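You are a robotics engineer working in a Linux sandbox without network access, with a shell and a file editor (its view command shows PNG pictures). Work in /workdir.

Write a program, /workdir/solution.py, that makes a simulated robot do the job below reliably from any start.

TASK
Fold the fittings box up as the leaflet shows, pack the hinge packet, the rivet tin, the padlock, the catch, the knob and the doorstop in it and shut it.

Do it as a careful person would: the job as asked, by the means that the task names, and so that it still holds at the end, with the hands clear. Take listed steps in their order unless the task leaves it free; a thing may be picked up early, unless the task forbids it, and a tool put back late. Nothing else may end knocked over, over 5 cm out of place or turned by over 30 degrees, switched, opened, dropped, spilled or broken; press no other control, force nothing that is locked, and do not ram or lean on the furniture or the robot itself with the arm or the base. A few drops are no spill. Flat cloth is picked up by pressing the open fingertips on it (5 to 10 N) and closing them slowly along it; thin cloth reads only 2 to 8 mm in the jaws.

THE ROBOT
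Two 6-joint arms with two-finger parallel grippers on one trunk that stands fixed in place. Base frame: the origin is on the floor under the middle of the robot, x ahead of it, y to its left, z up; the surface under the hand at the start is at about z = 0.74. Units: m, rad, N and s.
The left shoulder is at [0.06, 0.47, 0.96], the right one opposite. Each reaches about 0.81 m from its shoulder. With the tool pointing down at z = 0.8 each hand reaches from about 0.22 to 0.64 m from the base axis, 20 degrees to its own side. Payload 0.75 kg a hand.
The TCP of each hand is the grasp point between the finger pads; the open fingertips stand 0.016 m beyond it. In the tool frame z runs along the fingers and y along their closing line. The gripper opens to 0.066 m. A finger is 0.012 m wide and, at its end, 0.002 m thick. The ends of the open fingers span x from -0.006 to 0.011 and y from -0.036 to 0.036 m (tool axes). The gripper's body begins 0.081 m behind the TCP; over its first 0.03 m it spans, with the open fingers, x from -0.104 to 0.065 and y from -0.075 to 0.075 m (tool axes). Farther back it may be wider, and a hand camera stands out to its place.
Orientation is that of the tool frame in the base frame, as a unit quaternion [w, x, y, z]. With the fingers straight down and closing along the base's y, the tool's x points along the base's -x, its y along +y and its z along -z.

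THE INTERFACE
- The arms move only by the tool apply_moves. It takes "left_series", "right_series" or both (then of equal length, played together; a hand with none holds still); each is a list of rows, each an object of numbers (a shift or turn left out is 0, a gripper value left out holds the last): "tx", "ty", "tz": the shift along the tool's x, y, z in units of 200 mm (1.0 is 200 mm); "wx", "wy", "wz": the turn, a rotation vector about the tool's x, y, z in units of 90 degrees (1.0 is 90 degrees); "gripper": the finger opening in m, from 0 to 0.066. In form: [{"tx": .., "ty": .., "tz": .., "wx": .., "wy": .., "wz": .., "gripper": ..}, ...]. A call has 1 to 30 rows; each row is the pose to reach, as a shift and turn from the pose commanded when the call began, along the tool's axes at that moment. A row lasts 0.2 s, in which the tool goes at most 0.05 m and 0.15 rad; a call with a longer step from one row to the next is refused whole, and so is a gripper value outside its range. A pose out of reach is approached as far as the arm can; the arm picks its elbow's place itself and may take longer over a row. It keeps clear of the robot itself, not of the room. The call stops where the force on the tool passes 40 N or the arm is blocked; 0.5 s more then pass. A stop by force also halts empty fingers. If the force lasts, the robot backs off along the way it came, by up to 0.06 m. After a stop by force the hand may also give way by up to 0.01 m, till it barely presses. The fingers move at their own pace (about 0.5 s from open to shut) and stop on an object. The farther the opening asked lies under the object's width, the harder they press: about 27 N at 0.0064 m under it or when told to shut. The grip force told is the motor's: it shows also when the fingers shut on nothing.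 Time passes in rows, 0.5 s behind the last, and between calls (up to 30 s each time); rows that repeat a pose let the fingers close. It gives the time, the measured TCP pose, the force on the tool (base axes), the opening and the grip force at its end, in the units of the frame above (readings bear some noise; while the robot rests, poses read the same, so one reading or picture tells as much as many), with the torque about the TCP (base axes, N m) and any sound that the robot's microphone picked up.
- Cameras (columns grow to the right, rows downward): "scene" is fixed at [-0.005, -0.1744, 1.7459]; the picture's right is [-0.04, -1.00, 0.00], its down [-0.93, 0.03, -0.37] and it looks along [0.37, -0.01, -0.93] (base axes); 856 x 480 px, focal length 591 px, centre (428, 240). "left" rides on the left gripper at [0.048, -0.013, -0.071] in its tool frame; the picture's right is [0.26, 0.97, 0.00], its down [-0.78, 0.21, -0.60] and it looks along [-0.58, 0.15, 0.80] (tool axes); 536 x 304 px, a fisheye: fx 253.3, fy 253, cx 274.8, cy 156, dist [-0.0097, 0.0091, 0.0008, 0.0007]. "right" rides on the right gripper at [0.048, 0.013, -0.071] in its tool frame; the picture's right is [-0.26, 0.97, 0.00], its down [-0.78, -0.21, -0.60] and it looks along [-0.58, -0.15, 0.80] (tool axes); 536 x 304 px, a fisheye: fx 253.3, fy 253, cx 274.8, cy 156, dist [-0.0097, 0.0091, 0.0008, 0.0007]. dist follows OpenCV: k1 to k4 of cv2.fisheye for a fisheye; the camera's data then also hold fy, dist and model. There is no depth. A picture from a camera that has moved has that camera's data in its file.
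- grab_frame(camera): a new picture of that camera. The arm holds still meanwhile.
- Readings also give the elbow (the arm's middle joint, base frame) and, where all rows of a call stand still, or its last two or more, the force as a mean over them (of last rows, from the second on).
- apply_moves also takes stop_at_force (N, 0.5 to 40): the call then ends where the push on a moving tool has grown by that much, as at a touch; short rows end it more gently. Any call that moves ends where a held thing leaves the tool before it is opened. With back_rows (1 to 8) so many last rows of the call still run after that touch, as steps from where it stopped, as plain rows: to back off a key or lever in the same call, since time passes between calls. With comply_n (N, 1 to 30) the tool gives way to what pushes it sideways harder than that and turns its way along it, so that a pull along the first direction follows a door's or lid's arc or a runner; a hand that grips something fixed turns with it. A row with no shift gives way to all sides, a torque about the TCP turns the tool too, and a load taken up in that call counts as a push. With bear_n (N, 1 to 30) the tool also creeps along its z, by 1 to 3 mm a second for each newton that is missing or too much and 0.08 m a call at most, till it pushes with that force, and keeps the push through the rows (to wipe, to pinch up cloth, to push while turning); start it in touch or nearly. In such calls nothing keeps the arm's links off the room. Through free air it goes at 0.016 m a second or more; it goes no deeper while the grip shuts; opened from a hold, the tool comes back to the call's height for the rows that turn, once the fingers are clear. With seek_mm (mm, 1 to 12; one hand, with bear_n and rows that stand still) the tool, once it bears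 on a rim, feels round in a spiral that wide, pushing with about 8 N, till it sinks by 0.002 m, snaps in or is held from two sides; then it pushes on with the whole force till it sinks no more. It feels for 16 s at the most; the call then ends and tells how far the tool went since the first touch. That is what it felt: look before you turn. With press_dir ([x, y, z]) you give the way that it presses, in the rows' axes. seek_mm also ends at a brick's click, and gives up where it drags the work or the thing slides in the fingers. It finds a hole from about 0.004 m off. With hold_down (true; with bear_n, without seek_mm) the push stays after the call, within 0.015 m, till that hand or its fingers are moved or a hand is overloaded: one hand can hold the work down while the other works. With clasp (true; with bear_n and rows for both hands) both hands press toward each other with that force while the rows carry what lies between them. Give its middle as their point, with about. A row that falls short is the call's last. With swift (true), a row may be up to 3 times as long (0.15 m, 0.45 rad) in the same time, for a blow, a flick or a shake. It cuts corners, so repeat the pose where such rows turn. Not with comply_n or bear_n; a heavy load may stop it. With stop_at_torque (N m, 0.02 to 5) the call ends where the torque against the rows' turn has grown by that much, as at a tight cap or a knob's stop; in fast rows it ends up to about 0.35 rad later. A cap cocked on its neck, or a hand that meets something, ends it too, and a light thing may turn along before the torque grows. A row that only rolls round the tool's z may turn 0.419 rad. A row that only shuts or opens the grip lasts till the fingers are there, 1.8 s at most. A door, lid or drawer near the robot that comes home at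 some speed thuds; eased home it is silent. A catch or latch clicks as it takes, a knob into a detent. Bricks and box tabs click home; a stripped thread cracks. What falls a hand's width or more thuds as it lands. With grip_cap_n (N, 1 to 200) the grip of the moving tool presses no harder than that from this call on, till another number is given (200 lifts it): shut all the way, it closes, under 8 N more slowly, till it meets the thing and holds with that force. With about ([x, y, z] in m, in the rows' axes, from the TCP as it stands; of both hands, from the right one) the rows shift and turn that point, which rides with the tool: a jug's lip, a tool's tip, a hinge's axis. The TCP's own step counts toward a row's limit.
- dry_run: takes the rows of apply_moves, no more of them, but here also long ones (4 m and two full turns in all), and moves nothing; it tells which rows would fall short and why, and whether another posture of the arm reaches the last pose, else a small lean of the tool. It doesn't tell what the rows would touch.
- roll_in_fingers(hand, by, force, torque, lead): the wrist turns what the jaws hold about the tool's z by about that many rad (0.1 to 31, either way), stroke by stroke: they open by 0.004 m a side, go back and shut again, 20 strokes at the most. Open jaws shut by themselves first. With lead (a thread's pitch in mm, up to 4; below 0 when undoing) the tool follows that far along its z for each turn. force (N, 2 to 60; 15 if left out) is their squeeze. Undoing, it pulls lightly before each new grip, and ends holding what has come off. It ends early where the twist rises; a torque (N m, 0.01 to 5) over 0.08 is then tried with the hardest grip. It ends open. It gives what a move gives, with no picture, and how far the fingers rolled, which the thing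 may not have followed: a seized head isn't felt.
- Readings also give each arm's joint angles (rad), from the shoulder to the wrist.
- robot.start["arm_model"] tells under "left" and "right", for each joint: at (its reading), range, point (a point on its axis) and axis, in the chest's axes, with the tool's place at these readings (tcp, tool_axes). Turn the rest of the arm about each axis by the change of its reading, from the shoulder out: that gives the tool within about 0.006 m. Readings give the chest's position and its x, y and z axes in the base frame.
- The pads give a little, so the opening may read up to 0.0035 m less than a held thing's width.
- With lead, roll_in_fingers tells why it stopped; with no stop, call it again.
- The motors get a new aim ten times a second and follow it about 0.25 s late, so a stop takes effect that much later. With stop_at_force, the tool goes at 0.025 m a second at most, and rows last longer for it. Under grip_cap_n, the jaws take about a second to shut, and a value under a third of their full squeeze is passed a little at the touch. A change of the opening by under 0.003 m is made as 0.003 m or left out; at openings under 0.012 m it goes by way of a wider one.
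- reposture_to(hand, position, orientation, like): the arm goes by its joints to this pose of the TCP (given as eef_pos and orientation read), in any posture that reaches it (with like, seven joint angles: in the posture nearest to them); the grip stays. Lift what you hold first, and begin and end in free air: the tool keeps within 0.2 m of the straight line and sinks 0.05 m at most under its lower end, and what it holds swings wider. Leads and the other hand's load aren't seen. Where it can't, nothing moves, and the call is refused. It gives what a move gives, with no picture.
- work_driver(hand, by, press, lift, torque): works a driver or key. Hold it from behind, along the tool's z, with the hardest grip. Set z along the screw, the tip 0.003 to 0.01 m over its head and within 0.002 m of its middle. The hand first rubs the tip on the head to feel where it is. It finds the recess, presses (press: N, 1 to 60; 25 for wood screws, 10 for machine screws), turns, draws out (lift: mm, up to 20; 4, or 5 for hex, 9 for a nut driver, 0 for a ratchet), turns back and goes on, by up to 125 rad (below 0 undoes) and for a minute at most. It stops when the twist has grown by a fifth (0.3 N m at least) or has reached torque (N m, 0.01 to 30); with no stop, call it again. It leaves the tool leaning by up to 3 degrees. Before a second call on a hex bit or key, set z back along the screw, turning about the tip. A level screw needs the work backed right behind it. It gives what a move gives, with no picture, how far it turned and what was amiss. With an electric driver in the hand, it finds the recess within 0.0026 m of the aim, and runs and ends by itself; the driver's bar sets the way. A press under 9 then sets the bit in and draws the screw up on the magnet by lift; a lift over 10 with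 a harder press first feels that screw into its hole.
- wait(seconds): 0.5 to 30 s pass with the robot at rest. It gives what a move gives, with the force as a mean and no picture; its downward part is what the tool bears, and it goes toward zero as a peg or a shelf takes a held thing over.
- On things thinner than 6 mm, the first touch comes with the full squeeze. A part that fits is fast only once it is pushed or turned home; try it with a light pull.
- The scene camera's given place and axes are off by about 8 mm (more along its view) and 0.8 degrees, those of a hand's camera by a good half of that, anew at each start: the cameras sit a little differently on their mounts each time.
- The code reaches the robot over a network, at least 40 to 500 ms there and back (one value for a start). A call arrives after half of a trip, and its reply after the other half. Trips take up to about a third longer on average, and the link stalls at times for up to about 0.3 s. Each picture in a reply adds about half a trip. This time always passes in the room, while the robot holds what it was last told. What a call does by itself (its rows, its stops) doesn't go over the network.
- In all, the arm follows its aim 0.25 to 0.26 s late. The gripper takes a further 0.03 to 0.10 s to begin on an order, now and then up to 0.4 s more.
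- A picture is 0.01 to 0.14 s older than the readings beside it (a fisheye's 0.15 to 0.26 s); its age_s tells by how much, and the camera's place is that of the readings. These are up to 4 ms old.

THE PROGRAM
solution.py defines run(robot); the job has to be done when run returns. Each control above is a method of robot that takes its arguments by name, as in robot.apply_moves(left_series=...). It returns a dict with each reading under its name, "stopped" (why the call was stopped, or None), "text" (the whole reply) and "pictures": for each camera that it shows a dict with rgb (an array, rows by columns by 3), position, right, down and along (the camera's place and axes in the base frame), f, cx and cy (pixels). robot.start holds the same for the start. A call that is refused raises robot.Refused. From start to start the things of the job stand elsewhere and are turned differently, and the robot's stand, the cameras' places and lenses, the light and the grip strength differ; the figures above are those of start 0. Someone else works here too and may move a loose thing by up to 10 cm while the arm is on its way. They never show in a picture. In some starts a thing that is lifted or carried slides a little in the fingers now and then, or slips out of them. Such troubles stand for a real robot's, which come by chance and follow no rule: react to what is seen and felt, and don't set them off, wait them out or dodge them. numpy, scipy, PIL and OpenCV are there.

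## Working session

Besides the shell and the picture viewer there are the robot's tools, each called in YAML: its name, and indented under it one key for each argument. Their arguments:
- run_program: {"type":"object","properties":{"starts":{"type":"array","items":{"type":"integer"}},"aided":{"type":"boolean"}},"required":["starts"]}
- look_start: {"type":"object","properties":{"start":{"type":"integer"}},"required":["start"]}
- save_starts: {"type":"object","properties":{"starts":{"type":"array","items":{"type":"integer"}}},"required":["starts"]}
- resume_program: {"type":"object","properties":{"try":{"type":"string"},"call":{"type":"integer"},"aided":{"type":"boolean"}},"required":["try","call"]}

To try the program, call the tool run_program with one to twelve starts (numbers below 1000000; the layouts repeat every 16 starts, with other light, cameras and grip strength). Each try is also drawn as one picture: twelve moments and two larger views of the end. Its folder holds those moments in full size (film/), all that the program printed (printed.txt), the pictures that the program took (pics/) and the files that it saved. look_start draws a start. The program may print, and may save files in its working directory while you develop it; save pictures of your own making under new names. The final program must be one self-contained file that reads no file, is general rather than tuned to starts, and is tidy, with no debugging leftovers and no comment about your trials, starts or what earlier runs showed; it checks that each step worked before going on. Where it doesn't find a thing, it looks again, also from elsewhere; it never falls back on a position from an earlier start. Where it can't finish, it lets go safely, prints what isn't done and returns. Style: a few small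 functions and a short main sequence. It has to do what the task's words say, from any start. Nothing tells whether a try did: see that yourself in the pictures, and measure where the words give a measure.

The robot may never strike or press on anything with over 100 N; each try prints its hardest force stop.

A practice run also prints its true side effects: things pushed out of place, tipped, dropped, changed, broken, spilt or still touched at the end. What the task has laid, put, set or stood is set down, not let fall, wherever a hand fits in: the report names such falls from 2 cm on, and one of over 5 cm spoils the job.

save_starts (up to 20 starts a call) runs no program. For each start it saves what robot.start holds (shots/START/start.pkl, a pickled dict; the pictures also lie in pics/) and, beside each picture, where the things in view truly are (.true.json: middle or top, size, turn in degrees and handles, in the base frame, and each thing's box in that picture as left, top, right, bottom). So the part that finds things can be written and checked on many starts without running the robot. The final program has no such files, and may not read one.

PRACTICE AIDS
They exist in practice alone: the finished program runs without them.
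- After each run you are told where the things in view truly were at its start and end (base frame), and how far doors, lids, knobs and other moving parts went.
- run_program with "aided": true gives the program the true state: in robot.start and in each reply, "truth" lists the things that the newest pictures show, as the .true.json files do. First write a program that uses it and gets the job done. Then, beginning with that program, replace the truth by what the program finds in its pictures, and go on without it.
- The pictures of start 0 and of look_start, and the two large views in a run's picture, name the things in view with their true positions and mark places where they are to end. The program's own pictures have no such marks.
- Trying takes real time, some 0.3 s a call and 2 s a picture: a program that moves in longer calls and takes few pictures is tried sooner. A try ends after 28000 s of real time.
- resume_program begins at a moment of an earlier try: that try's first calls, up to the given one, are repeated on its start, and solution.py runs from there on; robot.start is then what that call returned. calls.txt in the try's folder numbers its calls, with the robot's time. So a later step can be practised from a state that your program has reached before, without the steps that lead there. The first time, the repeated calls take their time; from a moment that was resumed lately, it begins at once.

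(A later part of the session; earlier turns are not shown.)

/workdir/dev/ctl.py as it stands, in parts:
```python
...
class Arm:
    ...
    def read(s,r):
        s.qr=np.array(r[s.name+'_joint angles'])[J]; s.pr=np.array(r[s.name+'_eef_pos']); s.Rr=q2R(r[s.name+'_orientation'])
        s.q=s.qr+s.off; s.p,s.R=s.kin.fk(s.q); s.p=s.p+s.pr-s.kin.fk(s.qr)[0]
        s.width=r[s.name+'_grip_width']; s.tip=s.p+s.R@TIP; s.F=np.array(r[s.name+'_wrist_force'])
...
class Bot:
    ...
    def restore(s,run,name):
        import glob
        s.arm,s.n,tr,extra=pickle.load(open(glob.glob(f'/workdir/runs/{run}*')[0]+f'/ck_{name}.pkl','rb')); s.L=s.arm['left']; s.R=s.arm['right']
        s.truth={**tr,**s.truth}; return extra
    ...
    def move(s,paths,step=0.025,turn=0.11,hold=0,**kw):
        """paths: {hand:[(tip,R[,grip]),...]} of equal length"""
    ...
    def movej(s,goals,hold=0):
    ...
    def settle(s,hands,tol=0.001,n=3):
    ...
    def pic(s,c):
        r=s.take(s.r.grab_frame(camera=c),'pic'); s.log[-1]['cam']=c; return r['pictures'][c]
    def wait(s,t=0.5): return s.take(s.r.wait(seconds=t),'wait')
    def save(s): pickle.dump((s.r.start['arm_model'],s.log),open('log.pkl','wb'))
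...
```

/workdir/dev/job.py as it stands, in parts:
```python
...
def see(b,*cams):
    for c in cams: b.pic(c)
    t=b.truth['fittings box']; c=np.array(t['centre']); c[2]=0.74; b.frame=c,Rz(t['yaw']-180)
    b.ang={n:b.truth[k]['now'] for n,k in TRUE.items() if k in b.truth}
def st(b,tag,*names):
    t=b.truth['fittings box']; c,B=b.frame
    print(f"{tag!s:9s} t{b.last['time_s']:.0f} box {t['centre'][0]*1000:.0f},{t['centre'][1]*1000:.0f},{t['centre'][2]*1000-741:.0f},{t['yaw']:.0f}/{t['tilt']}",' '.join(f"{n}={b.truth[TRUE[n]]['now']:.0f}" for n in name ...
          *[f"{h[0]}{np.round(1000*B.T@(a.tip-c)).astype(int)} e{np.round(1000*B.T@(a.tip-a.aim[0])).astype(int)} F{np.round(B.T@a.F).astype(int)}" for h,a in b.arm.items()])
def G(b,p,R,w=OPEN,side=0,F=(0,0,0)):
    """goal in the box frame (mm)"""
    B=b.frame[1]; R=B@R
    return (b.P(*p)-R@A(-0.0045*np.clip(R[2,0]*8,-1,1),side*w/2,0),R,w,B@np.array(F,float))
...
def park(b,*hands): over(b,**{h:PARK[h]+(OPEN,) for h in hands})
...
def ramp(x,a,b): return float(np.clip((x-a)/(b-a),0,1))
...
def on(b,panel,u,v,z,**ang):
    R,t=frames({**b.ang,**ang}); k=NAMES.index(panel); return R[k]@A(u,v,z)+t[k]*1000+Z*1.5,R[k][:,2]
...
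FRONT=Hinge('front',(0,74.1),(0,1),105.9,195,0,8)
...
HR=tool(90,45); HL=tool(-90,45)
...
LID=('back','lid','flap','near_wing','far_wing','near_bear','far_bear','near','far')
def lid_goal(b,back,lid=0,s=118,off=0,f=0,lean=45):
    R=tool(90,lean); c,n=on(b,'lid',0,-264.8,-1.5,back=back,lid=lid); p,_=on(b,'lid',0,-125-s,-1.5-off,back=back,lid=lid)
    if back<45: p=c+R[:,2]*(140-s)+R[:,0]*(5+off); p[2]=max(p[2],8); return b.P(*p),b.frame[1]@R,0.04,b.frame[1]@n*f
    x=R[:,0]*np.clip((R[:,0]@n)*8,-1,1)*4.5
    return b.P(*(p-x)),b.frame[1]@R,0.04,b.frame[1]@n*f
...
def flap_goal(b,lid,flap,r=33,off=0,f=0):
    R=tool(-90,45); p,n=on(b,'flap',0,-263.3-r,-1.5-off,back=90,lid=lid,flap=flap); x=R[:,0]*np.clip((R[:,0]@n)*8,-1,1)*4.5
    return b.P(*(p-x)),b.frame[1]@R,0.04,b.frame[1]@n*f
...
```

resume_program:
  try: "051_start3"
  call: 277
  aided: true

```text
start 3: the program ran to its end; ended at 589 s after 102 calls; force stops 0; side effects: none; picture: runs/055_start3/film.png
truly, at the start (base frame, m): fittings box middle [0.431, 0.046, 0.741], turned 175.0 degrees; hinge packet middle [0.342, -0.304, 0.75], turned -164.0 degrees; fittings box inside top [0.431, 0.045, 0.743], turned 175.0 degrees; rivet tin middle [0.45, -0.361, 0.75], turned 37.0 degrees; padlock middle [0.686, -0.288, 0.748], turned 63.0 degrees; catch middle [0.304, 0.286, 0.748], turned -53.0 degrees; knob middle [0.542, 0.375, 0.752], turned 35.0 degrees; doorstop middle [0.468, 0.294, 0.751], turned -63.0 degrees; fittings box right front ear middle [0.318, 0.157, 0.741], turned to -0.0 degrees (shut 90.0, open 0.0); fittings box inner wall middle [0.445, 0.203, 0.741], turned to -0.0 degrees (shut 90.0, open 0.0); fittings box wall top middle [0.442, 0.174, 0.741], turned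 to -0.0 degrees (shut 90.0, open 0.0); fittings box front wall middle [0.44, 0.146, 0.741], turned to -0.0 degrees (shut 90.0, open 0.0); fittings box right lid wing middle [0.302, -0.14, 0.741], turned to 0.0 degrees (shut 90.0, open 0.0); fittings box lid middle [0.413, -0.147, 0.741], turned to 0.0 degrees (shut 90.0, open 0.0); fittings box right back ear middle [0.3, -0.041, 0.741], turned to 0.0 degrees (shut 90.0, open 0.0); fittings box right side middle [0.309, 0.058, 0.741], turned to 0.0 degrees (shut 90.0, open 0.0)
truly, at the end (base frame, m): fittings box middle [0.389, 0.03, 0.741], turned 178.0 degrees; hinge packet middle [0.342, -0.304, 0.75], turned -164.0 degrees; fittings box inside top [0.389, 0.028, 0.743], turned 178.0 degrees; rivet tin middle [0.45, -0.361, 0.75], turned 37.0 degrees; padlock middle [0.686, -0.288, 0.748], turned 63.0 degrees; catch middle [0.304, 0.286, 0.748], turned -53.0 degrees; knob middle [0.542, 0.375, 0.752], turned 35.0 degrees; doorstop middle [0.468, 0.294, 0.751], turned -63.0 degrees; blue hose tail middle [0.363, 0.475, 0.773], turned -90.0 degrees; red hose tail middle [0.439, 0.475, 0.773], turned -90.0 degrees; fittings box wall top middle [0.391, 0.101, 0.793], turned to 85.0 degrees (shut 90.0, open 0.0); fittings box right front ear middle [0.324, 0.103, 0.767], turned to 89.6 degrees (shut 90.0, open 0.0); fittings box front wall middle [0.391, 0.104, 0.767], turned to 89.5 degrees (shut 90.0, open 0.0); fittings box lid middle [0.386, -0.053, 0.847], turned to 57.2 degrees (shut 90.0, open 0.0); fittings box inner wall middle [0.391, 0.097, 0.768], turned to 94.1 degrees (shut 90.0, open 0.0); fittings box lid flap middle [0.387, -0.028, 0.933], turned to -10.3 degrees (shut 90.0, open 0.0)
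truly, parts that move: fittings box right front ear turns from 90 (shut) to 0 (open) degrees: -0 at the start, -0 to 90 on the way, 89.6 at the end; fittings box inner wall turns from 90 (shut) to 0 (open) degrees: -0 at the start, -0 to 96.5 on the way, 94.1 at the end; fittings box wall top turns from 90 (shut) to 0 (open) degrees: -0 at the start, -0 to 85 on the way, 85 at the end; fittings box front wall turns from 90 (shut) to 0 (open) degrees: -0 at the start, -0 to 90.5 on the way, 89.5 at the end; fittings box right lid wing turns from 90 (shut) to 0 (open) degrees: 0 at the start, 0 to 101.4 on the way, 99.5 at the end; fittings box lid turns from 90 (shut) to 0 (open) degrees: 0 at the start, -0.2 to 94.6 on the way, 57.2 at the end; fittings box right back ear turns from 90 (shut) to 0 (open) degrees: 0 at the start, -5.6 to 144.5 on the way, 84.4 at the end; fittings box right side turns from 90 (shut) to 0 (open) degrees: 0 at the start, 0 to 89.6 on the way, 89.6 at the end
/2 back=-0 lid=9 flap=61 near_wing=101 far_wing=90 near_bear=84 far_bear=88 near=89 far=89 l[-1 68 56] e[-1  2 -2] F[-1  3 28] r[   3 -137  161] e[3 0 4] F[-8 -7  3]
92        t538 box 390,32,2,-180/2 back=-0 lid=9 flap=61 near_wing=101 far_wing=90 near_bear=84 far_bear=88 near=89 far=89 l[-1 68 56] e[-1  2 -2] F[-1  2 28] r[  4 -73 173] e[ 4 -1  6] F[-7 -9  2]
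50        t541 box 390,32,2,-180/1 back=-0 lid=57 flap=60 near_wing=101 far_wing=90 near_bear=84 far_bear=88 near=89 far=89 l[-1 69 56] e[-1  2 -2] F[-2  3 29] r[  5  32 119] e[ 5 -1  6] F[ -9 -14   4]
CKPT half call 350
62        t545 box 388,37,0,179/0 back=90 lid=59 flap=56 near_wing=101 far_wing=90 near_bear=84 far_bear=88 near=89 far=89 l[  1 106 129] e[1 0 1] F[ 2 -2 -7] r[  1  27 112] e[-1  0  0] F[-1 -2  5]
at        t547 box 388,37,0,179/0 back=90 lid=59 flap=56 l[ -1  77 125] e[-1  0  0] F[-9  4  2] r[  1  27 112] e[-1  0  0] F[-1 -2  5]
75.5      t548 box 388,36,0,179/0 back=90 lid=60 flap=74 l[ -2  66 100] e[-2 -3 -1] F[-2  3  5] r[  1  27 110] e[-1 -1 -2] F[ 0 -1  4]
90        t550 box 387,28,0,179/0 back=90 lid=63 flap=73 l[-3 61 92] e[-3 -5  0] F[-6  5  5] r[  1  27 110] e[-1 -1 -2] F[-1 -1  3]
110       t551 box 389,19,0,179/0 back=90 lid=65 flap=74 l[-1 53 89] e[-1 -3  1] F[-7  7  4] r[  2  27 110] e[ 0 -1 -3] F[1 1 4]
71        t553 box 388,15,0,179/0 back=90 lid=74 flap=70 l[-3 57 63] e[-3 -6  1] F[2 0 4] r[ 0 40 92] e[ 0 -1 -2] F[ -7 -10   4]
78        t554 box 387,15,0,179/0 back=90 lid=79 flap=62 l[-3 57 62] e[-3 -6  1] F[2 1 4] r[-1 42 80] e[-1 -2 -3] F[ -7 -10   6]
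left      t556 box 387,15,0,179/0 back=90 lid=79 flap=62 l[  0 107  82] e[ 0  0 -1] F[ 9 -6 -7] r[-1 42 80] e[-1 -1 -3] F[-5 -8  5]
home      t558 box 387,17,1,179/0 back=90 lid=92 flap=-27 near_wing=101 far_wing=90 near_bear=84 far_bear=88 near=89 far=89 l[  0 107  82] e[ 0  0 -1] F[ 7 -5 -8] r[-1 46 58] e[-1 -1  1] F[-2 -2 17]
free      t568 box 387,27,0,178/0 back=90 lid=70 flap=-11 near_wing=100 far_wing=89 near_bear=84 far_bear=88 near=90 far=90 l[ -1 107  83] e[-1  0  0] F[ 5 -3 -6] r[  1  47 117] e[1 0 0] F[ 1  1 -7]
free      t578 box 387,29,0,178/0 back=90 lid=69 flap=-10 near_wing=100 far_wing=89 near_bear=84 far_bear=88 near=90 far=90 l[ -1 107  84] e[-1  0  1] F[ 3 -2 -3] r[  1  48 123] e[1 1 6] F[ 3  4 -5]
end       t588 box 389,30,0,178/0 back=90 lid=57 flap=-10 near_wing=100 far_wing=89 near_bear=84 far_bear=88 near=90 far=90 l[-65 384 242] e[-1  2  2] F[ 5  0 -2] r[ -50 -458  246] e[0 0 6] F[8 1 1]
```

```bash
cd /workdir; cat >> dev/job.py <<'E'
def tuck(b,g):
    b.move({'left':[g[:3],G(b,(0,125,100),HL,0.04),G(b,(0,115,135),HL,0.04)]}); b.settle(['right'],tol=0.002); see(b,'left'); st(b,62,*LID)
    fl=b.ang['flap']; lid=b.ang['lid']; r=27; b.move({'left':[flap_goal(b,lid,fl,r,off=12)]}); b.settle(['left'],tol=0.002); see(b,'left'); st(b,'at',*LID[:3])
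    b.move({'left':[flap_goal(b,lid+2,fl+3,r,f=1)]},step=0.005)
    b.move({'right':[lid_goal(b,90,lid,off=15),G(b,(0,-100,70),HR),G(b,(0,-95,39),HR)]}); see(b,'right','left'); st(b,'away',*LID[:3])
    b.move({'right':[G(b,(0,-75.6-6.4,39),HR,F=(0,2,0))]},step=0.005); b.settle(['right'],tol=0.002); see(b,'right','left'); st(b,'stop',*LID[:3])
    for T in((fl+10,fl+20),(90,),(100,107)):
        b.move({'left':[flap_goal(b,64,t,r,f=2+5*ramp(t,60,100)) for t in T],'right':[G(b,(0,-75.6-6.4,39),HR,F=(0,2+4*ramp(t,60,100),0)) for t in T]},step=0.008); b.pic('left'); st(b,T[-1],*LID[:3])
    b.move({'left':[flap_goal(b,70,107,r,f=7),flap_goal(b,76,104,r,f=7)]},step=0.006); b.pic('left'); st(b,76,*LID[:3])
    b.move({'left':[G(b,(0,75,62),HL,0.04),G(b,(0,130,100),HL,0.04)],'right':[G(b,(0,-75.6-6.4,39),HR)]},step=0.01); b.wait(2); b.pic('left'); st(b,'left',*LID[:3])
    b.move({'left':[G(b,(0,90,120),HL,0.04),G(b,(0,45,100),HL,0.04)]}); b.move({'left':[G(b,(0,52,54),HL,0.04,F=(0,0,-4)),G(b,(0,52,54),HL,0.04,F=(0,0,-12))]},step=0.008); b.pic('left'); st(b,'home',*LID); b.wait(6)
    b.move({'left':[G(b,(0,52,60),HL,0.04),G(b,(0,130,120),HL,0.04)],'right':[G(b,(0,-130,60),HR)]},step=0.01); b.pic('left'); st(b,'free',*LID); b.wait(10); b.pic('left'); b.pic('right'); st(b,'free',*LID)
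E
cat > solution.py <<'E'
import sys; sys.path.insert(0,'/workdir/dev')
from job import *
def run(robot):
    b=Bot(robot); b.__dict__.update(b.restore('055','half')); g=b.g
    tuck(b,g); park(b,'left','right'); b.pic('scene'); st(b,'end',*LID)
    b.save()
E
```

```text
(no output)
```

resume_program:
  try: "055_start3"
  call: 350
  aided: true

```text
start 3: the program ran to its end; ended at 603 s after 39 calls; force stops 0; side effects: none; picture: runs/056_start3/film.png
truly, at the start (base frame, m): fittings box middle [0.431, 0.046, 0.741], turned 175.0 degrees; hinge packet middle [0.342, -0.304, 0.75], turned -164.0 degrees; fittings box inside top [0.431, 0.045, 0.743], turned 175.0 degrees; rivet tin middle [0.45, -0.361, 0.75], turned 37.0 degrees; padlock middle [0.686, -0.288, 0.748], turned 63.0 degrees; catch middle [0.304, 0.286, 0.748], turned -53.0 degrees; knob middle [0.542, 0.375, 0.752], turned 35.0 degrees; doorstop middle [0.468, 0.294, 0.751], turned -63.0 degrees; fittings box right front ear middle [0.318, 0.157, 0.741], turned to -0.0 degrees (shut 90.0, open 0.0); fittings box inner wall middle [0.445, 0.203, 0.741], turned to -0.0 degrees (shut 90.0, open 0.0); fittings box wall top middle [0.442, 0.174, 0.741], turned to -0.0 degrees (shut 90.0, open 0.0); fittings box front wall middle [0.44, 0.146, 0.741], turned to -0.0 degrees (shut 90.0, open 0.0); fittings box right lid wing middle [0.302, -0.14, 0.741], turned to 0.0 degrees (shut 90.0, open 0.0); fittings box lid middle [0.413, -0.147, 0.741], turned to 0.0 degrees (shut 90.0, open 0.0); fittings box right back ear middle [0.3, -0.041, 0.741], turned to 0.0 degrees (shut 90.0, open 0.0); fittings box right side middle [0.309, 0.058, 0.741], turned to 0.0 degrees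 (shut 90.0, open 0.0)
truly, at the end (base frame, m): fittings box middle [0.386, 0.077, 0.741], turned 180.0 degrees; hinge packet middle [0.342, -0.304, 0.75], turned -164.0 degrees; fittings box inside top [0.386, 0.075, 0.743], turned 180.0 degrees; rivet tin middle [0.45, -0.361, 0.75], turned 37.0 degrees; padlock middle [0.686, -0.288, 0.748], turned 63.0 degrees; catch middle [0.304, 0.286, 0.748], turned -53.0 degrees; knob middle [0.542, 0.375, 0.752], turned 35.0 degrees; doorstop middle [0.468, 0.294, 0.751], turned -63.0 degrees; blue hose tail middle [0.363, 0.475, 0.773], turned -90.0 degrees; red hose tail middle [0.439, 0.475, 0.773], turned -90.0 degrees; fittings box wall top middle [0.386, 0.148, 0.793], turned to 82.9 degrees (shut 90.0, open 0.0); fittings box right front ear middle [0.319, 0.148, 0.768], turned to 89.6 degrees (shut 90.0, open 0.0); fittings box front wall middle [0.386, 0.151, 0.767], turned to 89.5 degrees (shut 90.0, open 0.0); fittings box inner wall middle [0.386, 0.144, 0.768], turned to 96.2 degrees (shut 90.0, open 0.0); fittings box lid flap middle [0.386, -0.029, 0.928], turned to 66.9 degrees (shut 90.0, open 0.0); fittings box lid middle [0.386, -0.039, 0.849], turned to 34.0 degrees (shut 90.0, open 0.0)
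truly, parts that move: fittings box right front ear turns from 90 (shut) to 0 (open) degrees: -0 at the start, -0 to 89.6 on the way, 89.6 at the end; fittings box inner wall turns from 90 (shut) to 0 (open) degrees: -0 at the start, -0 to 96.5 on the way, 96.2 at the end; fittings box wall top turns from 90 (shut) to 0 (open) degrees: -0 at the start, -0 to 82.9 on the way, 82.9 at the end; fittings box front wall turns from 90 (shut) to 0 (open) degrees: -0 at the start, -0 to 89.9 on the way, 89.5 at the end; fittings box right lid wing turns from 90 (shut) to 0 (open) degrees: 0 at the start, 0 to 101.4 on the way, 101.2 at the end; fittings box lid turns from 90 (shut) to 0 (open) degrees: 0 at the start, -0.2 to 65.3 on the way, 34 at the end; fittings box right back ear turns from 90 (shut) to 0 (open) degrees: 0 at the start, -5.6 to 144.5 on the way, 86.1 at the end; fittings box right side turns from 90 (shut) to 0 (open) degrees: 0 at the start, 0 to 88.9 on the way, 88.9 at the end
62        t546 box 388,38,0,179/0 back=-0 lid=59 flap=56 near_wing=101 far_wing=90 near_bear=84 far_bear=88 near=89 far=89 l[  0 105 140] e[ 0 -1  2] F[ 3 -2 -6] r[  1  26 112] e[-1 -1 -1] F[-1 -1  4]
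at        t547 box 388,38,0,179/0 back=-0 lid=59 flap=56 l[ -1  72 127] e[-1  0  0] F[-7  5  2] r[  1  26 111] e[-1 -1 -1] F[1 0 4]
away      t551 box 388,37,0,179/0 back=90 lid=60 flap=63 l[ -1  69 108] e[-1  0 -2] F[-4  2  3] r[  0 -91  43] e[ 0 -1  1] F[-6 -6  5]
stop      t555 box 388,38,0,179/0 back=90 lid=60 flap=64 l[ -1  68 108] e[-1 -1 -2] F[-3  2  3] r[  0 -81  42] e[ 0 -1  0] F[1 2 4]
75.5      t557 box 387,36,1,179/0 back=90 lid=65 flap=74 l[-2 68 89] e[-2 -3 -2] F[2 1 5] r[ -3 -78  41] e[-3  0 -1] F[-7 -8  3]
90        t558 box 389,37,1,179/1 back=90 lid=65 flap=99 l[-2 62 85] e[-2 -4 -1] F[-8  8  6] r[ -2 -77  43] e[-2  2  1] F[ -6 -10   3]
107       t559 box 389,38,2,179/1 back=89 lid=61 flap=120 l[-2 51 88] e[-2 -8  4] F[-6  9  6] r[ -1 -76  44] e[-1  3  2] F[-5 -7  1]
76        t561 box 386,77,0,180/0 back=53 lid=34 flap=120 l[-9 48 61] e[ -9 -17   6] F[ 2 -1  4] r[ -6 -69  46] e[-6 10  4] F[-2 -2 -1]
left      t566 box 386,77,0,180/0 back=49 lid=34 flap=120 l[  0 126 103] e[0 0 0] F[ 7 -4 -6] r[  1 -87  37] e[ 1 -8 -5] F[1 1 2]
home      t570 box 386,77,0,180/0 back=49 lid=34 flap=120 near_wing=101 far_wing=90 near_bear=86 far_bear=88 near=89 far=89 l[-7 61 34] e[ -7  12 -24] F[ 1 -1  4] r[  1 -87  36] e[ 1 -8 -6] F[1 1 2]
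free      t581 box 386,77,0,180/0 back=49 lid=34 flap=67 near_wing=101 far_wing=90 near_bear=86 far_bear=88 near=89 far=89 l[  0 127 123] e[ 0  0 -1] F[ 7 -5 -6] r[   1 -133   60] e[ 1 -6 -3] F[ 3  4 -7]
free      t592 box 386,77,0,180/0 back=49 lid=34 flap=67 near_wing=101 far_wing=90 near_bear=86 far_bear=88 near=89 far=89 l[ -2 127 123] e[-2  1  0] F[ 4 -3 -4] r[   1 -132   62] e[ 1 -6 -1] F[ 4  4 -6]
end       t603 box 386,77,0,180/0 back=49 lid=34 flap=67 near_wing=101 far_wing=90 near_bear=86 far_bear=88 near=89 far=89 l[-64 382 242] e[1 1 2] F[ 7 -2  0] r[ -51 -459  246] e[-1  0  6] F[9 3 1]
```

```bash
cd /workdir; cat >> dev/job.py <<'E'
def flap_goal(b,lid,flap,r=26,off=0,f=0,down=0,w=0.031):
    p,n=on(b,'flap',0,-263.3-r,-1.5-off,back=90,lid=lid,flap=flap)
    return G(b,p,FRONT.R(45),w,FRONT.side,n*f-Z*down)
def tuck(b,g):
    b.move({'left':[g[:3],G(b,(0,125,100),HL,0.04)]}); b.settle(['right'],tol=0.002); see(b,'left'); st(b,62,*LID)
    fl=b.ang['flap']; lid=b.ang['lid']; b.movej({'left':flap_goal(b,lid,fl,r=60,off=30)}); b.move({'left':[flap_goal(b,lid,fl,off=12)]}); b.settle(['left'],tol=0.002); see(b,'left'); st(b,'at',*LID[:3])
    b.move({'left':[flap_goal(b,lid+2,fl+3,f=1)]},step=0.005)
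    b.move({'right':[lid_goal(b,90,lid,off=15),G(b,(0,-100,70),HR),G(b,(0,-95,39),HR)]}); see(b,'right','left'); st(b,'away',*LID[:3])
    b.move({'right':[G(b,(0,-75.6-6.4,39),HR,F=(0,2,0))]},step=0.005); b.settle(['right'],tol=0.002); see(b,'right','left'); st(b,'stop',*LID[:3])
    for T in((fl+10,fl+20),(90,),(100,108)):
        b.move({'left':[flap_goal(b,64,t,f=1+3*ramp(t,60,100)) for t in T]},step=0.008); b.pic('left'); st(b,T[-1],*LID[:3])
    b.settle(['left'],tol=0.002); b.pic('left'); st(b,'set',*LID[:3])
    for l,t in((70,108),(77,104)):
        b.move({'left':[flap_goal(b,l,t,f=4,down=1.5)]},step=0.006); b.pic('left'); st(b,l,*LID[:3])
    b.move({'left':[G(b,(0,75,60),FRONT.R(45),0.031,FRONT.side)]},step=0.005); b.pic('left'); st(b,'out',*LID[:3])
    b.move({'left':[G(b,(0,120,110),FRONT.R(45),0.031)],'right':[G(b,(0,-75.6-6.4,39),HR)]},step=0.01); b.wait(2); b.pic('left'); st(b,'left',*LID[:3])
    R=FRONT.R(20); b.move({'left':[G(b,(0,45,110),R,0)]}); b.move({'left':[G(b,(0,52,54),R,0,F=(0,0,-4)),G(b,(0,52,54),R,0,F=(0,0,-12))]},step=0.008); b.pic('left'); st(b,'home',*LID); b.wait(6)
    b.move({'left':[G(b,(0,52,90),R,0),G(b,(0,130,120),R,0.04)],'right':[G(b,(0,-130,60),HR)]},step=0.01); b.pic('left'); st(b,'free',*LID); b.wait(10); b.pic('left'); b.pic('right'); st(b,'free',*LID)
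E
```

```text
(no output)
```

resume_program:
  try: "055_start3"
  call: 350
  aided: true

```text
start 3: the program ran to its end; ended at 608 s after 47 calls; force stops 0; side effects: none; picture: runs/057_start3/film.png
truly, at the start (base frame, m): fittings box middle [0.431, 0.046, 0.741], turned 175.0 degrees; hinge packet middle [0.342, -0.304, 0.75], turned -164.0 degrees; fittings box inside top [0.431, 0.045, 0.743], turned 175.0 degrees; rivet tin middle [0.45, -0.361, 0.75], turned 37.0 degrees; padlock middle [0.686, -0.288, 0.748], turned 63.0 degrees; catch middle [0.304, 0.286, 0.748], turned -53.0 degrees; knob middle [0.542, 0.375, 0.752], turned 35.0 degrees; doorstop middle [0.468, 0.294, 0.751], turned -63.0 degrees; fittings box right front ear middle [0.318, 0.157, 0.741], turned to -0.0 degrees (shut 90.0, open 0.0); fittings box inner wall middle [0.445, 0.203, 0.741], turned to -0.0 degrees (shut 90.0, open 0.0); fittings box wall top middle [0.442, 0.174, 0.741], turned to -0.0 degrees (shut 90.0, open 0.0); fittings box front wall middle [0.44, 0.146, 0.741], turned to -0.0 degrees (shut 90.0, open 0.0); fittings box right lid wing middle [0.302, -0.14, 0.741], turned to 0.0 degrees (shut 90.0, open 0.0); fittings box lid middle [0.413, -0.147, 0.741], turned to 0.0 degrees (shut 90.0, open 0.0); fittings box right back ear middle [0.3, -0.041, 0.741], turned to 0.0 degrees (shut 90.0, open 0.0); fittings box right side middle [0.309, 0.058, 0.741], turned to 0.0 degrees (shut 90.0, open 0.0)
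truly, at the end (base frame, m): fittings box middle [0.385, 0.063, 0.741], turned 179.0 degrees; hinge packet middle [0.342, -0.304, 0.75], turned -164.0 degrees; fittings box inside top [0.384, 0.062, 0.743], turned 179.0 degrees; rivet tin middle [0.45, -0.361, 0.75], turned 37.0 degrees; padlock middle [0.686, -0.288, 0.748], turned 63.0 degrees; catch middle [0.304, 0.286, 0.748], turned -53.0 degrees; knob middle [0.542, 0.375, 0.752], turned 35.0 degrees; doorstop middle [0.468, 0.294, 0.751], turned -63.0 degrees; blue hose tail middle [0.363, 0.475, 0.773], turned -90.0 degrees; red hose tail middle [0.439, 0.475, 0.773], turned -90.0 degrees; fittings box wall top middle [0.386, 0.135, 0.793], turned to 86.1 degrees (shut 90.0, open 0.0); fittings box right front ear middle [0.318, 0.136, 0.768], turned to 89.6 degrees (shut 90.0, open 0.0); fittings box front wall middle [0.386, 0.138, 0.767], turned to 89.4 degrees (shut 90.0, open 0.0); fittings box inner wall middle [0.386, 0.131, 0.768], turned to 93.1 degrees (shut 90.0, open 0.0); fittings box lid flap middle [0.383, -0.024, 0.928], turned to 62.4 degrees (shut 90.0, open 0.0); fittings box lid middle [0.382, -0.043, 0.85], turned to 40.3 degrees (shut 90.0, open 0.0)
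truly, parts that move: fittings box right front ear turns from 90 (shut) to 0 (open) degrees: -0 at the start, -0 to 89.6 on the way, 89.6 at the end; fittings box inner wall turns from 90 (shut) to 0 (open) degrees: -0 at the start, -0 to 96.2 on the way, 93.1 at the end; fittings box wall top turns from 90 (shut) to 0 (open) degrees: -0 at the start, -0 to 86.1 on the way, 86.1 at the end; fittings box front wall turns from 90 (shut) to 0 (open) degrees: -0 at the start, -0 to 90.5 on the way, 89.4 at the end; fittings box right lid wing turns from 90 (shut) to 0 (open) degrees: 0 at the start, 0 to 101.2 on the way, 101.2 at the end; fittings box lid turns from 90 (shut) to 0 (open) degrees: 0 at the start, 0 to 75.6 on the way, 40.3 at the end; fittings box right back ear turns from 90 (shut) to 0 (open) degrees: 0 at the start, 0 to 86.6 on the way, 86.3 at the end; fittings box right side turns from 90 (shut) to 0 (open) degrees: 0 at the start, 0 to 89 on the way, 89 at the end
62        t545 box 388,37,0,179/0 back=90 lid=59 flap=56 near_wing=101 far_wing=90 near_bear=84 far_bear=88 near=89 far=89 l[  0 116 103] e[ 0 -1  0] F[ 8 -4 -6] r[  1  27 112] e[-1  0  0] F[ 0 -2  4]
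at        t550 box 388,37,0,179/0 back=90 lid=60 flap=56 l[  4  63 136] e[ 1 -1  0] F[-8  6  2] r[  1  27 111] e[-1 -1 -1] F[-1 -1  3]
away      t554 box 388,37,0,179/0 back=90 lid=60 flap=63 l[  4  59 117] e[ 1 -1 -2] F[-2  1  3] r[  1 -93  43] e[ 1 -1  0] F[-6 -5  4]
stop      t557 box 389,37,0,179/0 back=90 lid=60 flap=64 l[  3  59 117] e[ 1 -1 -2] F[-3  1  3] r[ -2 -78  43] e[-1  1  1] F[-7 -5  4]
75.5      t558 box 388,35,0,179/0 back=90 lid=64 flap=75 l[  2  56 104] e[-1 -2 -2] F[-7  8  4] r[  0 -79  43] e[1 0 1] F[-6 -5  3]
90        t560 box 389,35,0,179/0 back=90 lid=64 flap=87 l[  3  50 102] e[ 0 -2  0] F[-7  8  6] r[  0 -79  43] e[1 0 1] F[-6 -4  4]
108       t561 box 389,34,0,179/0 back=88 lid=64 flap=101 l[  4  41 101] e[ 0 -3  2] F[-5  9  5] r[  3 -81  43] e[ 4 -2  1] F[-5 -5  3]
set       t564 box 388,34,0,179/0 back=89 lid=65 flap=95 l[ 2 45 98] e[-1  0  0] F[-7  7  4] r[  3 -81  43] e[ 4 -2  0] F[-3 -4  3]
70        t565 box 388,33,0,179/0 back=89 lid=73 flap=91 l[ 2 50 82] e[-1  2 -3] F[-1  2  6] r[  4 -81  43] e[ 5 -2  1] F[-3 -4  3]
77        t567 box 389,33,0,179/0 back=86 lid=76 flap=91 l[ 3 47 80] e[ 0 -4 12] F[-8  9 21] r[  6 -83  42] e[ 7 -4  0] F[-3 -6  2]
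out       t568 box 389,44,1,179/0 back=87 lid=75 flap=90 l[ 4 60 81] e[ 0 -4  9] F[ 7 -7  0] r[  0 -78  42] e[1 0 0] F[-7 -6  3]
left      t573 box 384,63,0,179/0 back=52 lid=40 flap=62 l[  4 126 107] e[ 1  5 -4] F[ 8 -5 -7] r[  2 -82  41] e[ 2 -3 -1] F[-6 -6  5]
home      t578 box 384,63,0,179/0 back=52 lid=40 flap=62 near_wing=101 far_wing=90 near_bear=86 far_bear=88 near=89 far=89 l[ 0 68 34] e[ -5  16 -21] F[ 0 -1  2] r[  3 -82  41] e[ 3 -3 -1] F[-5 -4  3]
free      t588 box 385,63,0,179/0 back=50 lid=40 flap=62 near_wing=101 far_wing=90 near_bear=86 far_bear=88 near=89 far=89 l[  9 135 120] e[ 5  4 -1] F[ 9 -7 -5] r[   1 -130   61] e[ 1 -3 -2] F[ 7  6 -7]
free      t599 box 385,63,0,179/0 back=50 lid=40 flap=62 near_wing=101 far_wing=90 near_bear=86 far_bear=88 near=89 far=89 l[  8 136 120] e[3 6 0] F[ 6 -4 -3] r[   1 -130   62] e[ 1 -4 -1] F[ 3  4 -5]
end       t608 box 385,63,0,179/0 back=50 lid=40 flap=62 near_wing=101 far_wing=90 near_bear=86 far_bear=88 near=89 far=89 l[-66 385 241] e[-1  3  1] F[ 5  0 -1] r[ -52 -459  244] e[-1 -1  4] F[8 2 0]
```

```bash
cd /workdir; python3 - <<'E'
s=open('dev/job.py').read()
i=s.rindex('def tuck(')
t=s[i:].replace("(100,108)","(100,118)").replace("    b.settle(['left'],tol=0.002); b.pic('left'); st(b,'set',*LID[:3])\n","").replace("((70,108),(77,104))","((70,118),(78,116))")
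open('dev/job.py','w').write(s[:i]+t)
E
```

```text
(no output)
```

resume_program:
  try: "055_start3"
  call: 350
  aided: true

```text
start 3: the program ran to its end; ended at 608 s after 43 calls; force stops 0; side effects: none; picture: runs/058_start3/film.png
truly, at the start (base frame, m): fittings box middle [0.431, 0.046, 0.741], turned 175.0 degrees; hinge packet middle [0.342, -0.304, 0.75], turned -164.0 degrees; fittings box inside top [0.431, 0.045, 0.743], turned 175.0 degrees; rivet tin middle [0.45, -0.361, 0.75], turned 37.0 degrees; padlock middle [0.686, -0.288, 0.748], turned 63.0 degrees; catch middle [0.304, 0.286, 0.748], turned -53.0 degrees; knob middle [0.542, 0.375, 0.752], turned 35.0 degrees; doorstop middle [0.468, 0.294, 0.751], turned -63.0 degrees; fittings box right front ear middle [0.318, 0.157, 0.741], turned to -0.0 degrees (shut 90.0, open 0.0); fittings box inner wall middle [0.445, 0.203, 0.741], turned to -0.0 degrees (shut 90.0, open 0.0); fittings box wall top middle [0.442, 0.174, 0.741], turned to -0.0 degrees (shut 90.0, open 0.0); fittings box front wall middle [0.44, 0.146, 0.741], turned to -0.0 degrees (shut 90.0, open 0.0); fittings box right lid wing middle [0.302, -0.14, 0.741], turned to 0.0 degrees (shut 90.0, open 0.0); fittings box lid middle [0.413, -0.147, 0.741], turned to 0.0 degrees (shut 90.0, open 0.0); fittings box right back ear middle [0.3, -0.041, 0.741], turned to 0.0 degrees (shut 90.0, open 0.0); fittings box right side middle [0.309, 0.058, 0.741], turned to 0.0 degrees (shut 90.0, open 0.0)
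truly, at the end (base frame, m): fittings box middle [0.384, 0.044, 0.741], turned 180.0 degrees; hinge packet middle [0.342, -0.304, 0.75], turned -164.0 degrees; fittings box inside top [0.384, 0.042, 0.743], turned 180.0 degrees; rivet tin middle [0.45, -0.361, 0.75], turned 37.0 degrees; padlock middle [0.686, -0.288, 0.748], turned 63.0 degrees; catch middle [0.304, 0.286, 0.748], turned -53.0 degrees; knob middle [0.542, 0.375, 0.752], turned 35.0 degrees; doorstop middle [0.468, 0.294, 0.751], turned -63.0 degrees; blue hose tail middle [0.363, 0.475, 0.773], turned -90.0 degrees; red hose tail middle [0.439, 0.475, 0.773], turned -90.0 degrees; fittings box wall top middle [0.385, 0.115, 0.793], turned to 82.9 degrees (shut 90.0, open 0.0); fittings box right front ear middle [0.318, 0.115, 0.767], turned to 89.6 degrees (shut 90.0, open 0.0); fittings box front wall middle [0.385, 0.118, 0.767], turned to 89.5 degrees (shut 90.0, open 0.0); fittings box inner wall middle [0.385, 0.111, 0.768], turned to 96.3 degrees (shut 90.0, open 0.0); fittings box lid flap middle [0.385, 0.107, 0.766], turned to 85.2 degrees (shut 90.0, open 0.0); water tube middle [0.363, 0.785, 0.783], turned -90.0 degrees
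truly, parts that move: fittings box right front ear turns from 90 (shut) to 0 (open) degrees: -0 at the start, -0 to 89.6 on the way, 89.6 at the end; fittings box inner wall turns from 90 (shut) to 0 (open) degrees: -0 at the start, -0 to 96.3 on the way, 96.3 at the end; fittings box wall top turns from 90 (shut) to 0 (open) degrees: -0 at the start, -0 to 82.9 on the way, 82.9 at the end; fittings box front wall turns from 90 (shut) to 0 (open) degrees: -0 at the start, -0 to 89.9 on the way, 89.5 at the end; fittings box right lid wing turns from 90 (shut) to 0 (open) degrees: 0 at the start, 0 to 101.2 on the way, 100.7 at the end; fittings box lid turns from 90 (shut) to 0 (open) degrees: 0 at the start, 0 to 94.6 on the way, 94.6 at the end; fittings box right back ear turns from 90 (shut) to 0 (open) degrees: 0 at the start, 0 to 0 on the way, 0 at the end; fittings box right side turns from 90 (shut) to 0 (open) degrees: 0 at the start, 0 to 89.7 on the way, 89.7 at the end
62        t545 box 388,37,0,179/0 back=90 lid=60 flap=55 near_wing=101 far_wing=90 near_bear=84 far_bear=88 near=89 far=89 l[  0 116 103] e[ 0 -1  0] F[ 8 -4 -7] r[  1  27 111] e[ 0  0 -1] F[10 11 -4]
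at        t550 box 388,37,0,179/0 back=90 lid=59 flap=55 l[  4  63 135] e[1 0 0] F[-7  6  2] r[  1  27 112] e[-1 -1 -1] F[ 8 10 -5]
away      t554 box 388,37,0,179/0 back=90 lid=60 flap=64 l[  4  59 117] e[ 1 -1 -1] F[-1  2  4] r[  1 -93  42] e[ 1 -1  0] F[-5 -7  4]
stop      t557 box 388,37,0,179/0 back=90 lid=59 flap=66 l[  4  59 117] e[ 1 -1 -1] F[0 2 3] r[ -1 -78  42] e[-1  1  0] F[-8 -7  5]
75.1      t558 box 388,35,0,179/0 back=90 lid=63 flap=74 l[  3  57 104] e[-1 -1 -1] F[-5  7  5] r[  0 -78  42] e[0 0 0] F[-7 -6  4]
90        t560 box 391,34,0,179/0 back=86 lid=68 flap=74 l[  6  53 102] e[3 1 0] F[-7 10  6] r[  5 -82  41] e[ 5 -4 -1] F[-5 -7  4]
118       t561 box 389,34,0,179/0 back=85 lid=67 flap=104 l[  4  36 101] e[ 0 -4  3] F[-6  9  5] r[  6 -84  41] e[ 6 -5 -2] F[-4 -7  4]
70        t563 box 389,34,0,179/0 back=86 lid=73 flap=109 l[ 3 39 86] e[-1 -4  1] F[2 1 6] r[  5 -83  41] e[ 5 -4 -2] F[-4 -6  4]
78        t566 box 388,33,0,179/0 back=87 lid=81 flap=105 l[ 2 43 68] e[-2 -3  1] F[1 1 4] r[  5 -82  40] e[ 5 -4 -2] F[-3 -5  3]
out       t568 box 387,40,0,179/0 back=86 lid=80 flap=93 l[ 3 64 73] e[ 0 -1  1] F[ 9 -7 -6] r[  1 -79  41] e[ 1  0 -1] F[-4 -4  3]
left      t573 box 387,40,0,179/0 back=86 lid=80 flap=93 l[  3 120 110] e[-1 -1  0] F[ 8 -5 -6] r[  4 -82  40] e[ 4 -3 -2] F[-3 -2  4]
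home      t577 box 386,42,0,180/0 back=91 lid=92 flap=88 near_wing=101 far_wing=90 near_bear=84 far_bear=88 near=90 far=90 l[ 0 56 47] e[-4  4 -7] F[-2  1 11] r[  4 -81  40] e[ 4 -3 -2] F[-2 -2  2]
free      t588 box 384,44,0,180/0 back=88 lid=95 flap=85 near_wing=101 far_wing=90 near_bear=84 far_bear=88 near=90 far=90 l[  5 129 121] e[ 0 -1  1] F[ 9 -7 -4] r[   1 -129   62] e[ 1 -2 -2] F[ 6  7 -7]
free      t598 box 384,44,0,180/0 back=88 lid=95 flap=85 near_wing=101 far_wing=90 near_bear=84 far_bear=88 near=90 far=90 l[  4 130 122] e[-1  0  2] F[ 5 -6 -3] r[   0 -129   63] e[ 0 -2  0] F[ 4  5 -5]
end       t607 box 384,44,0,180/0 back=88 lid=95 flap=85 near_wing=101 far_wing=90 near_bear=84 far_bear=88 near=90 far=90 l[-64 383 242] e[1 1 2] F[ 6 -1  0] r[ -50 -457  245] e[0 1 5] F[9 1 2]
```

View /workdir/runs/058_start3/film.png

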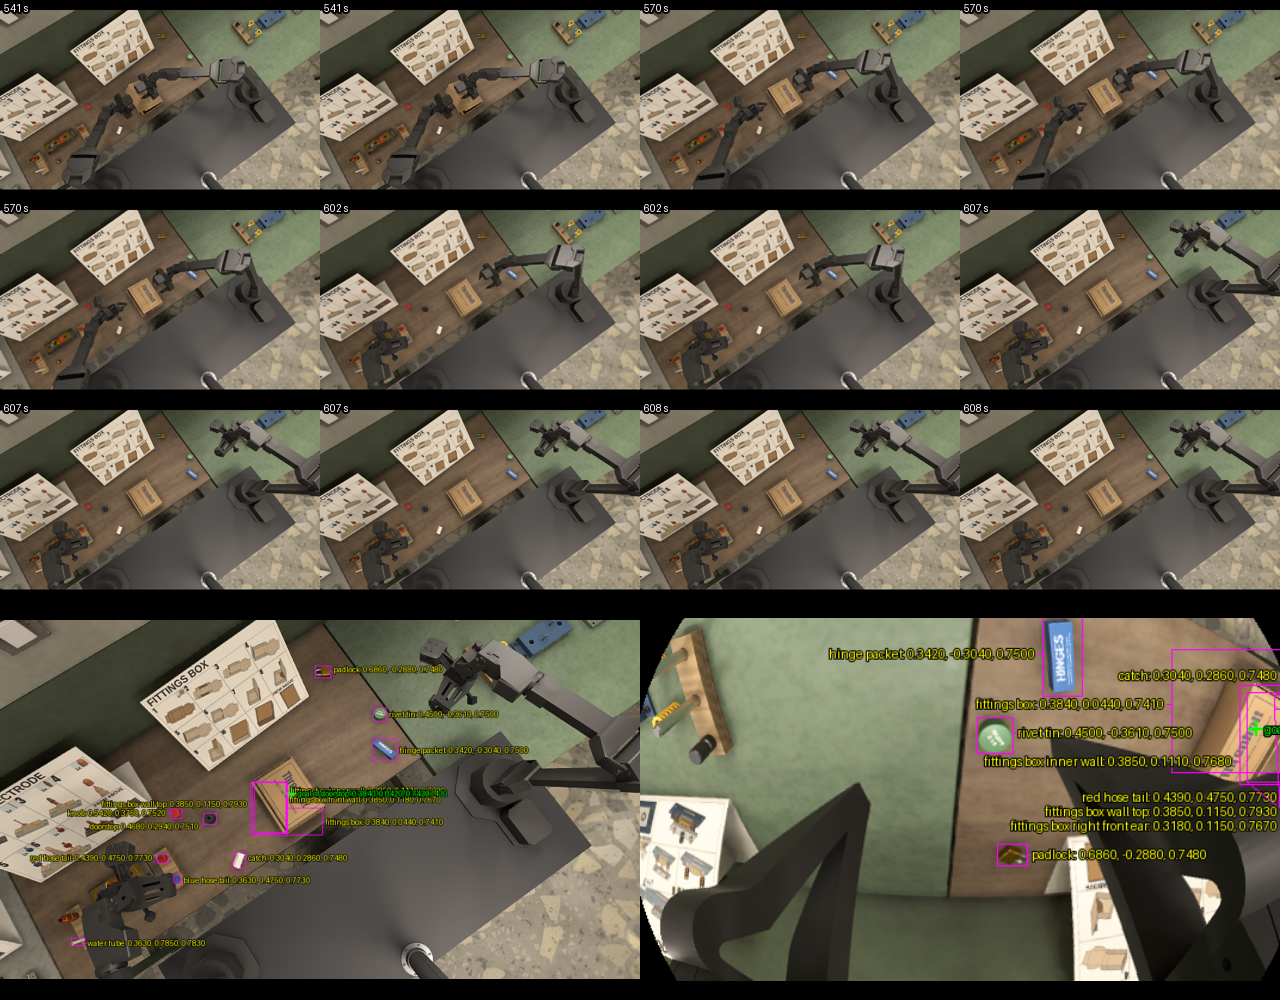

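```bash
cd /workdir; ls shots shots/0 shots/0/pics; python3 - <<'E'
import cv2,numpy as np,json,glob
for part in (0,1):
    T=[]
    for s in range(part*8,part*8+8):
        f=glob.glob(f'shots/{s}/pics/*scene.png')[0]; im=cv2.imread(f); cv2.putText(im,str(s),(5,25),0,0.9,(0,255,255),2); T.append(im)
    cv2.imwrite(f'tmp/s{part}.png',np.vstack([np.hstack(T[i:i+2]) for i in range(0,8,2)]))
E
python3 dev/an10c.py
```

```text
shots:
0
1
10
11
12
13
14
15
2
3
4
5
6
7
8
9

shots/0:
pics
start.pkl

shots/0/pics:
000_left.json
000_left.png
000_left.true.json
000_right.json
000_right.png
000_right.true.json
000_scene.json
000_scene.png
000_scene.true.json
010_start3 left pc [ 47.1 -12.2 -70.4] [ 43.8  -9.8 -60.2]
   touch z [6. 6. 1. 1.] F [-5.1  4.9 11.6] Rz [-0.42  0.02 -0.91]
   touch z [ 2.2  3.7 -0.1  1.4] F [-7.4  6.3 10.2] Rz [-0.19  0.36 -0.91]
010_start3 right pc [ 47.9  12.3 -71.2] [ 50.2  16.8 -70.4]
   touch z [ 3.8  4.  -1.  -0.8] F [-8.1 -7.3 11.4] Rz [-0.4   0.04 -0.92]
   touch z [ 0.4  1.9 -1.6 -0.2] F [-6.1 -7.4 11.4] Rz [-0.17  0.36 -0.92]
010_start12 left pc [ 48.3 -13.6 -69.9] [ 55.  -16.4 -78.5]
   touch z [6.4 6.3 1.2 1.2] F [-7.   6.7 12.1] Rz [-0.43 -0.02 -0.9 ]
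   touch z [3.1 4.6 0.3 1.8] F [-7.2  6.7 11.2] Rz [-0.23  0.36 -0.9 ]
010_start12 right pc [ 48.   13.3 -71.3] [ 45.2  14.4 -65. ]
   touch z [5.6 5.6 0.8 0.8] F [-7.4 -8.4 12.3] Rz [-0.4   0.01 -0.92]
   touch z [ 1.1  2.5 -1.1  0.3] F [-8.5 -7.5 10.5] Rz [-0.19  0.35 -0.92]
010_start25 left pc [ 48.9 -13.2 -70.7] [ 48.1 -10.  -68.8]
   touch z [6.2 6.  1.2 1.1] F [-7.7  8.   9.7] Rz [-0.41 -0.04 -0.91]
   touch z [ 2.6  4.  -0.4  1. ] F [-8.9  9.9 10.8] Rz [-0.24  0.35 -0.91]
010_start25 right pc [ 47.6  13.1 -71. ] [ 51.7  15.1 -75.7]
   touch z [5.9 6.2 0.8 1. ] F [-8.4 -6.4 11.9] Rz [-0.43  0.07 -0.9 ]
   touch z [ 0.7  2.4 -1.1  0.5] F [-7.9 -5.7 11. ] Rz [-0.16  0.41 -0.9 ]
```

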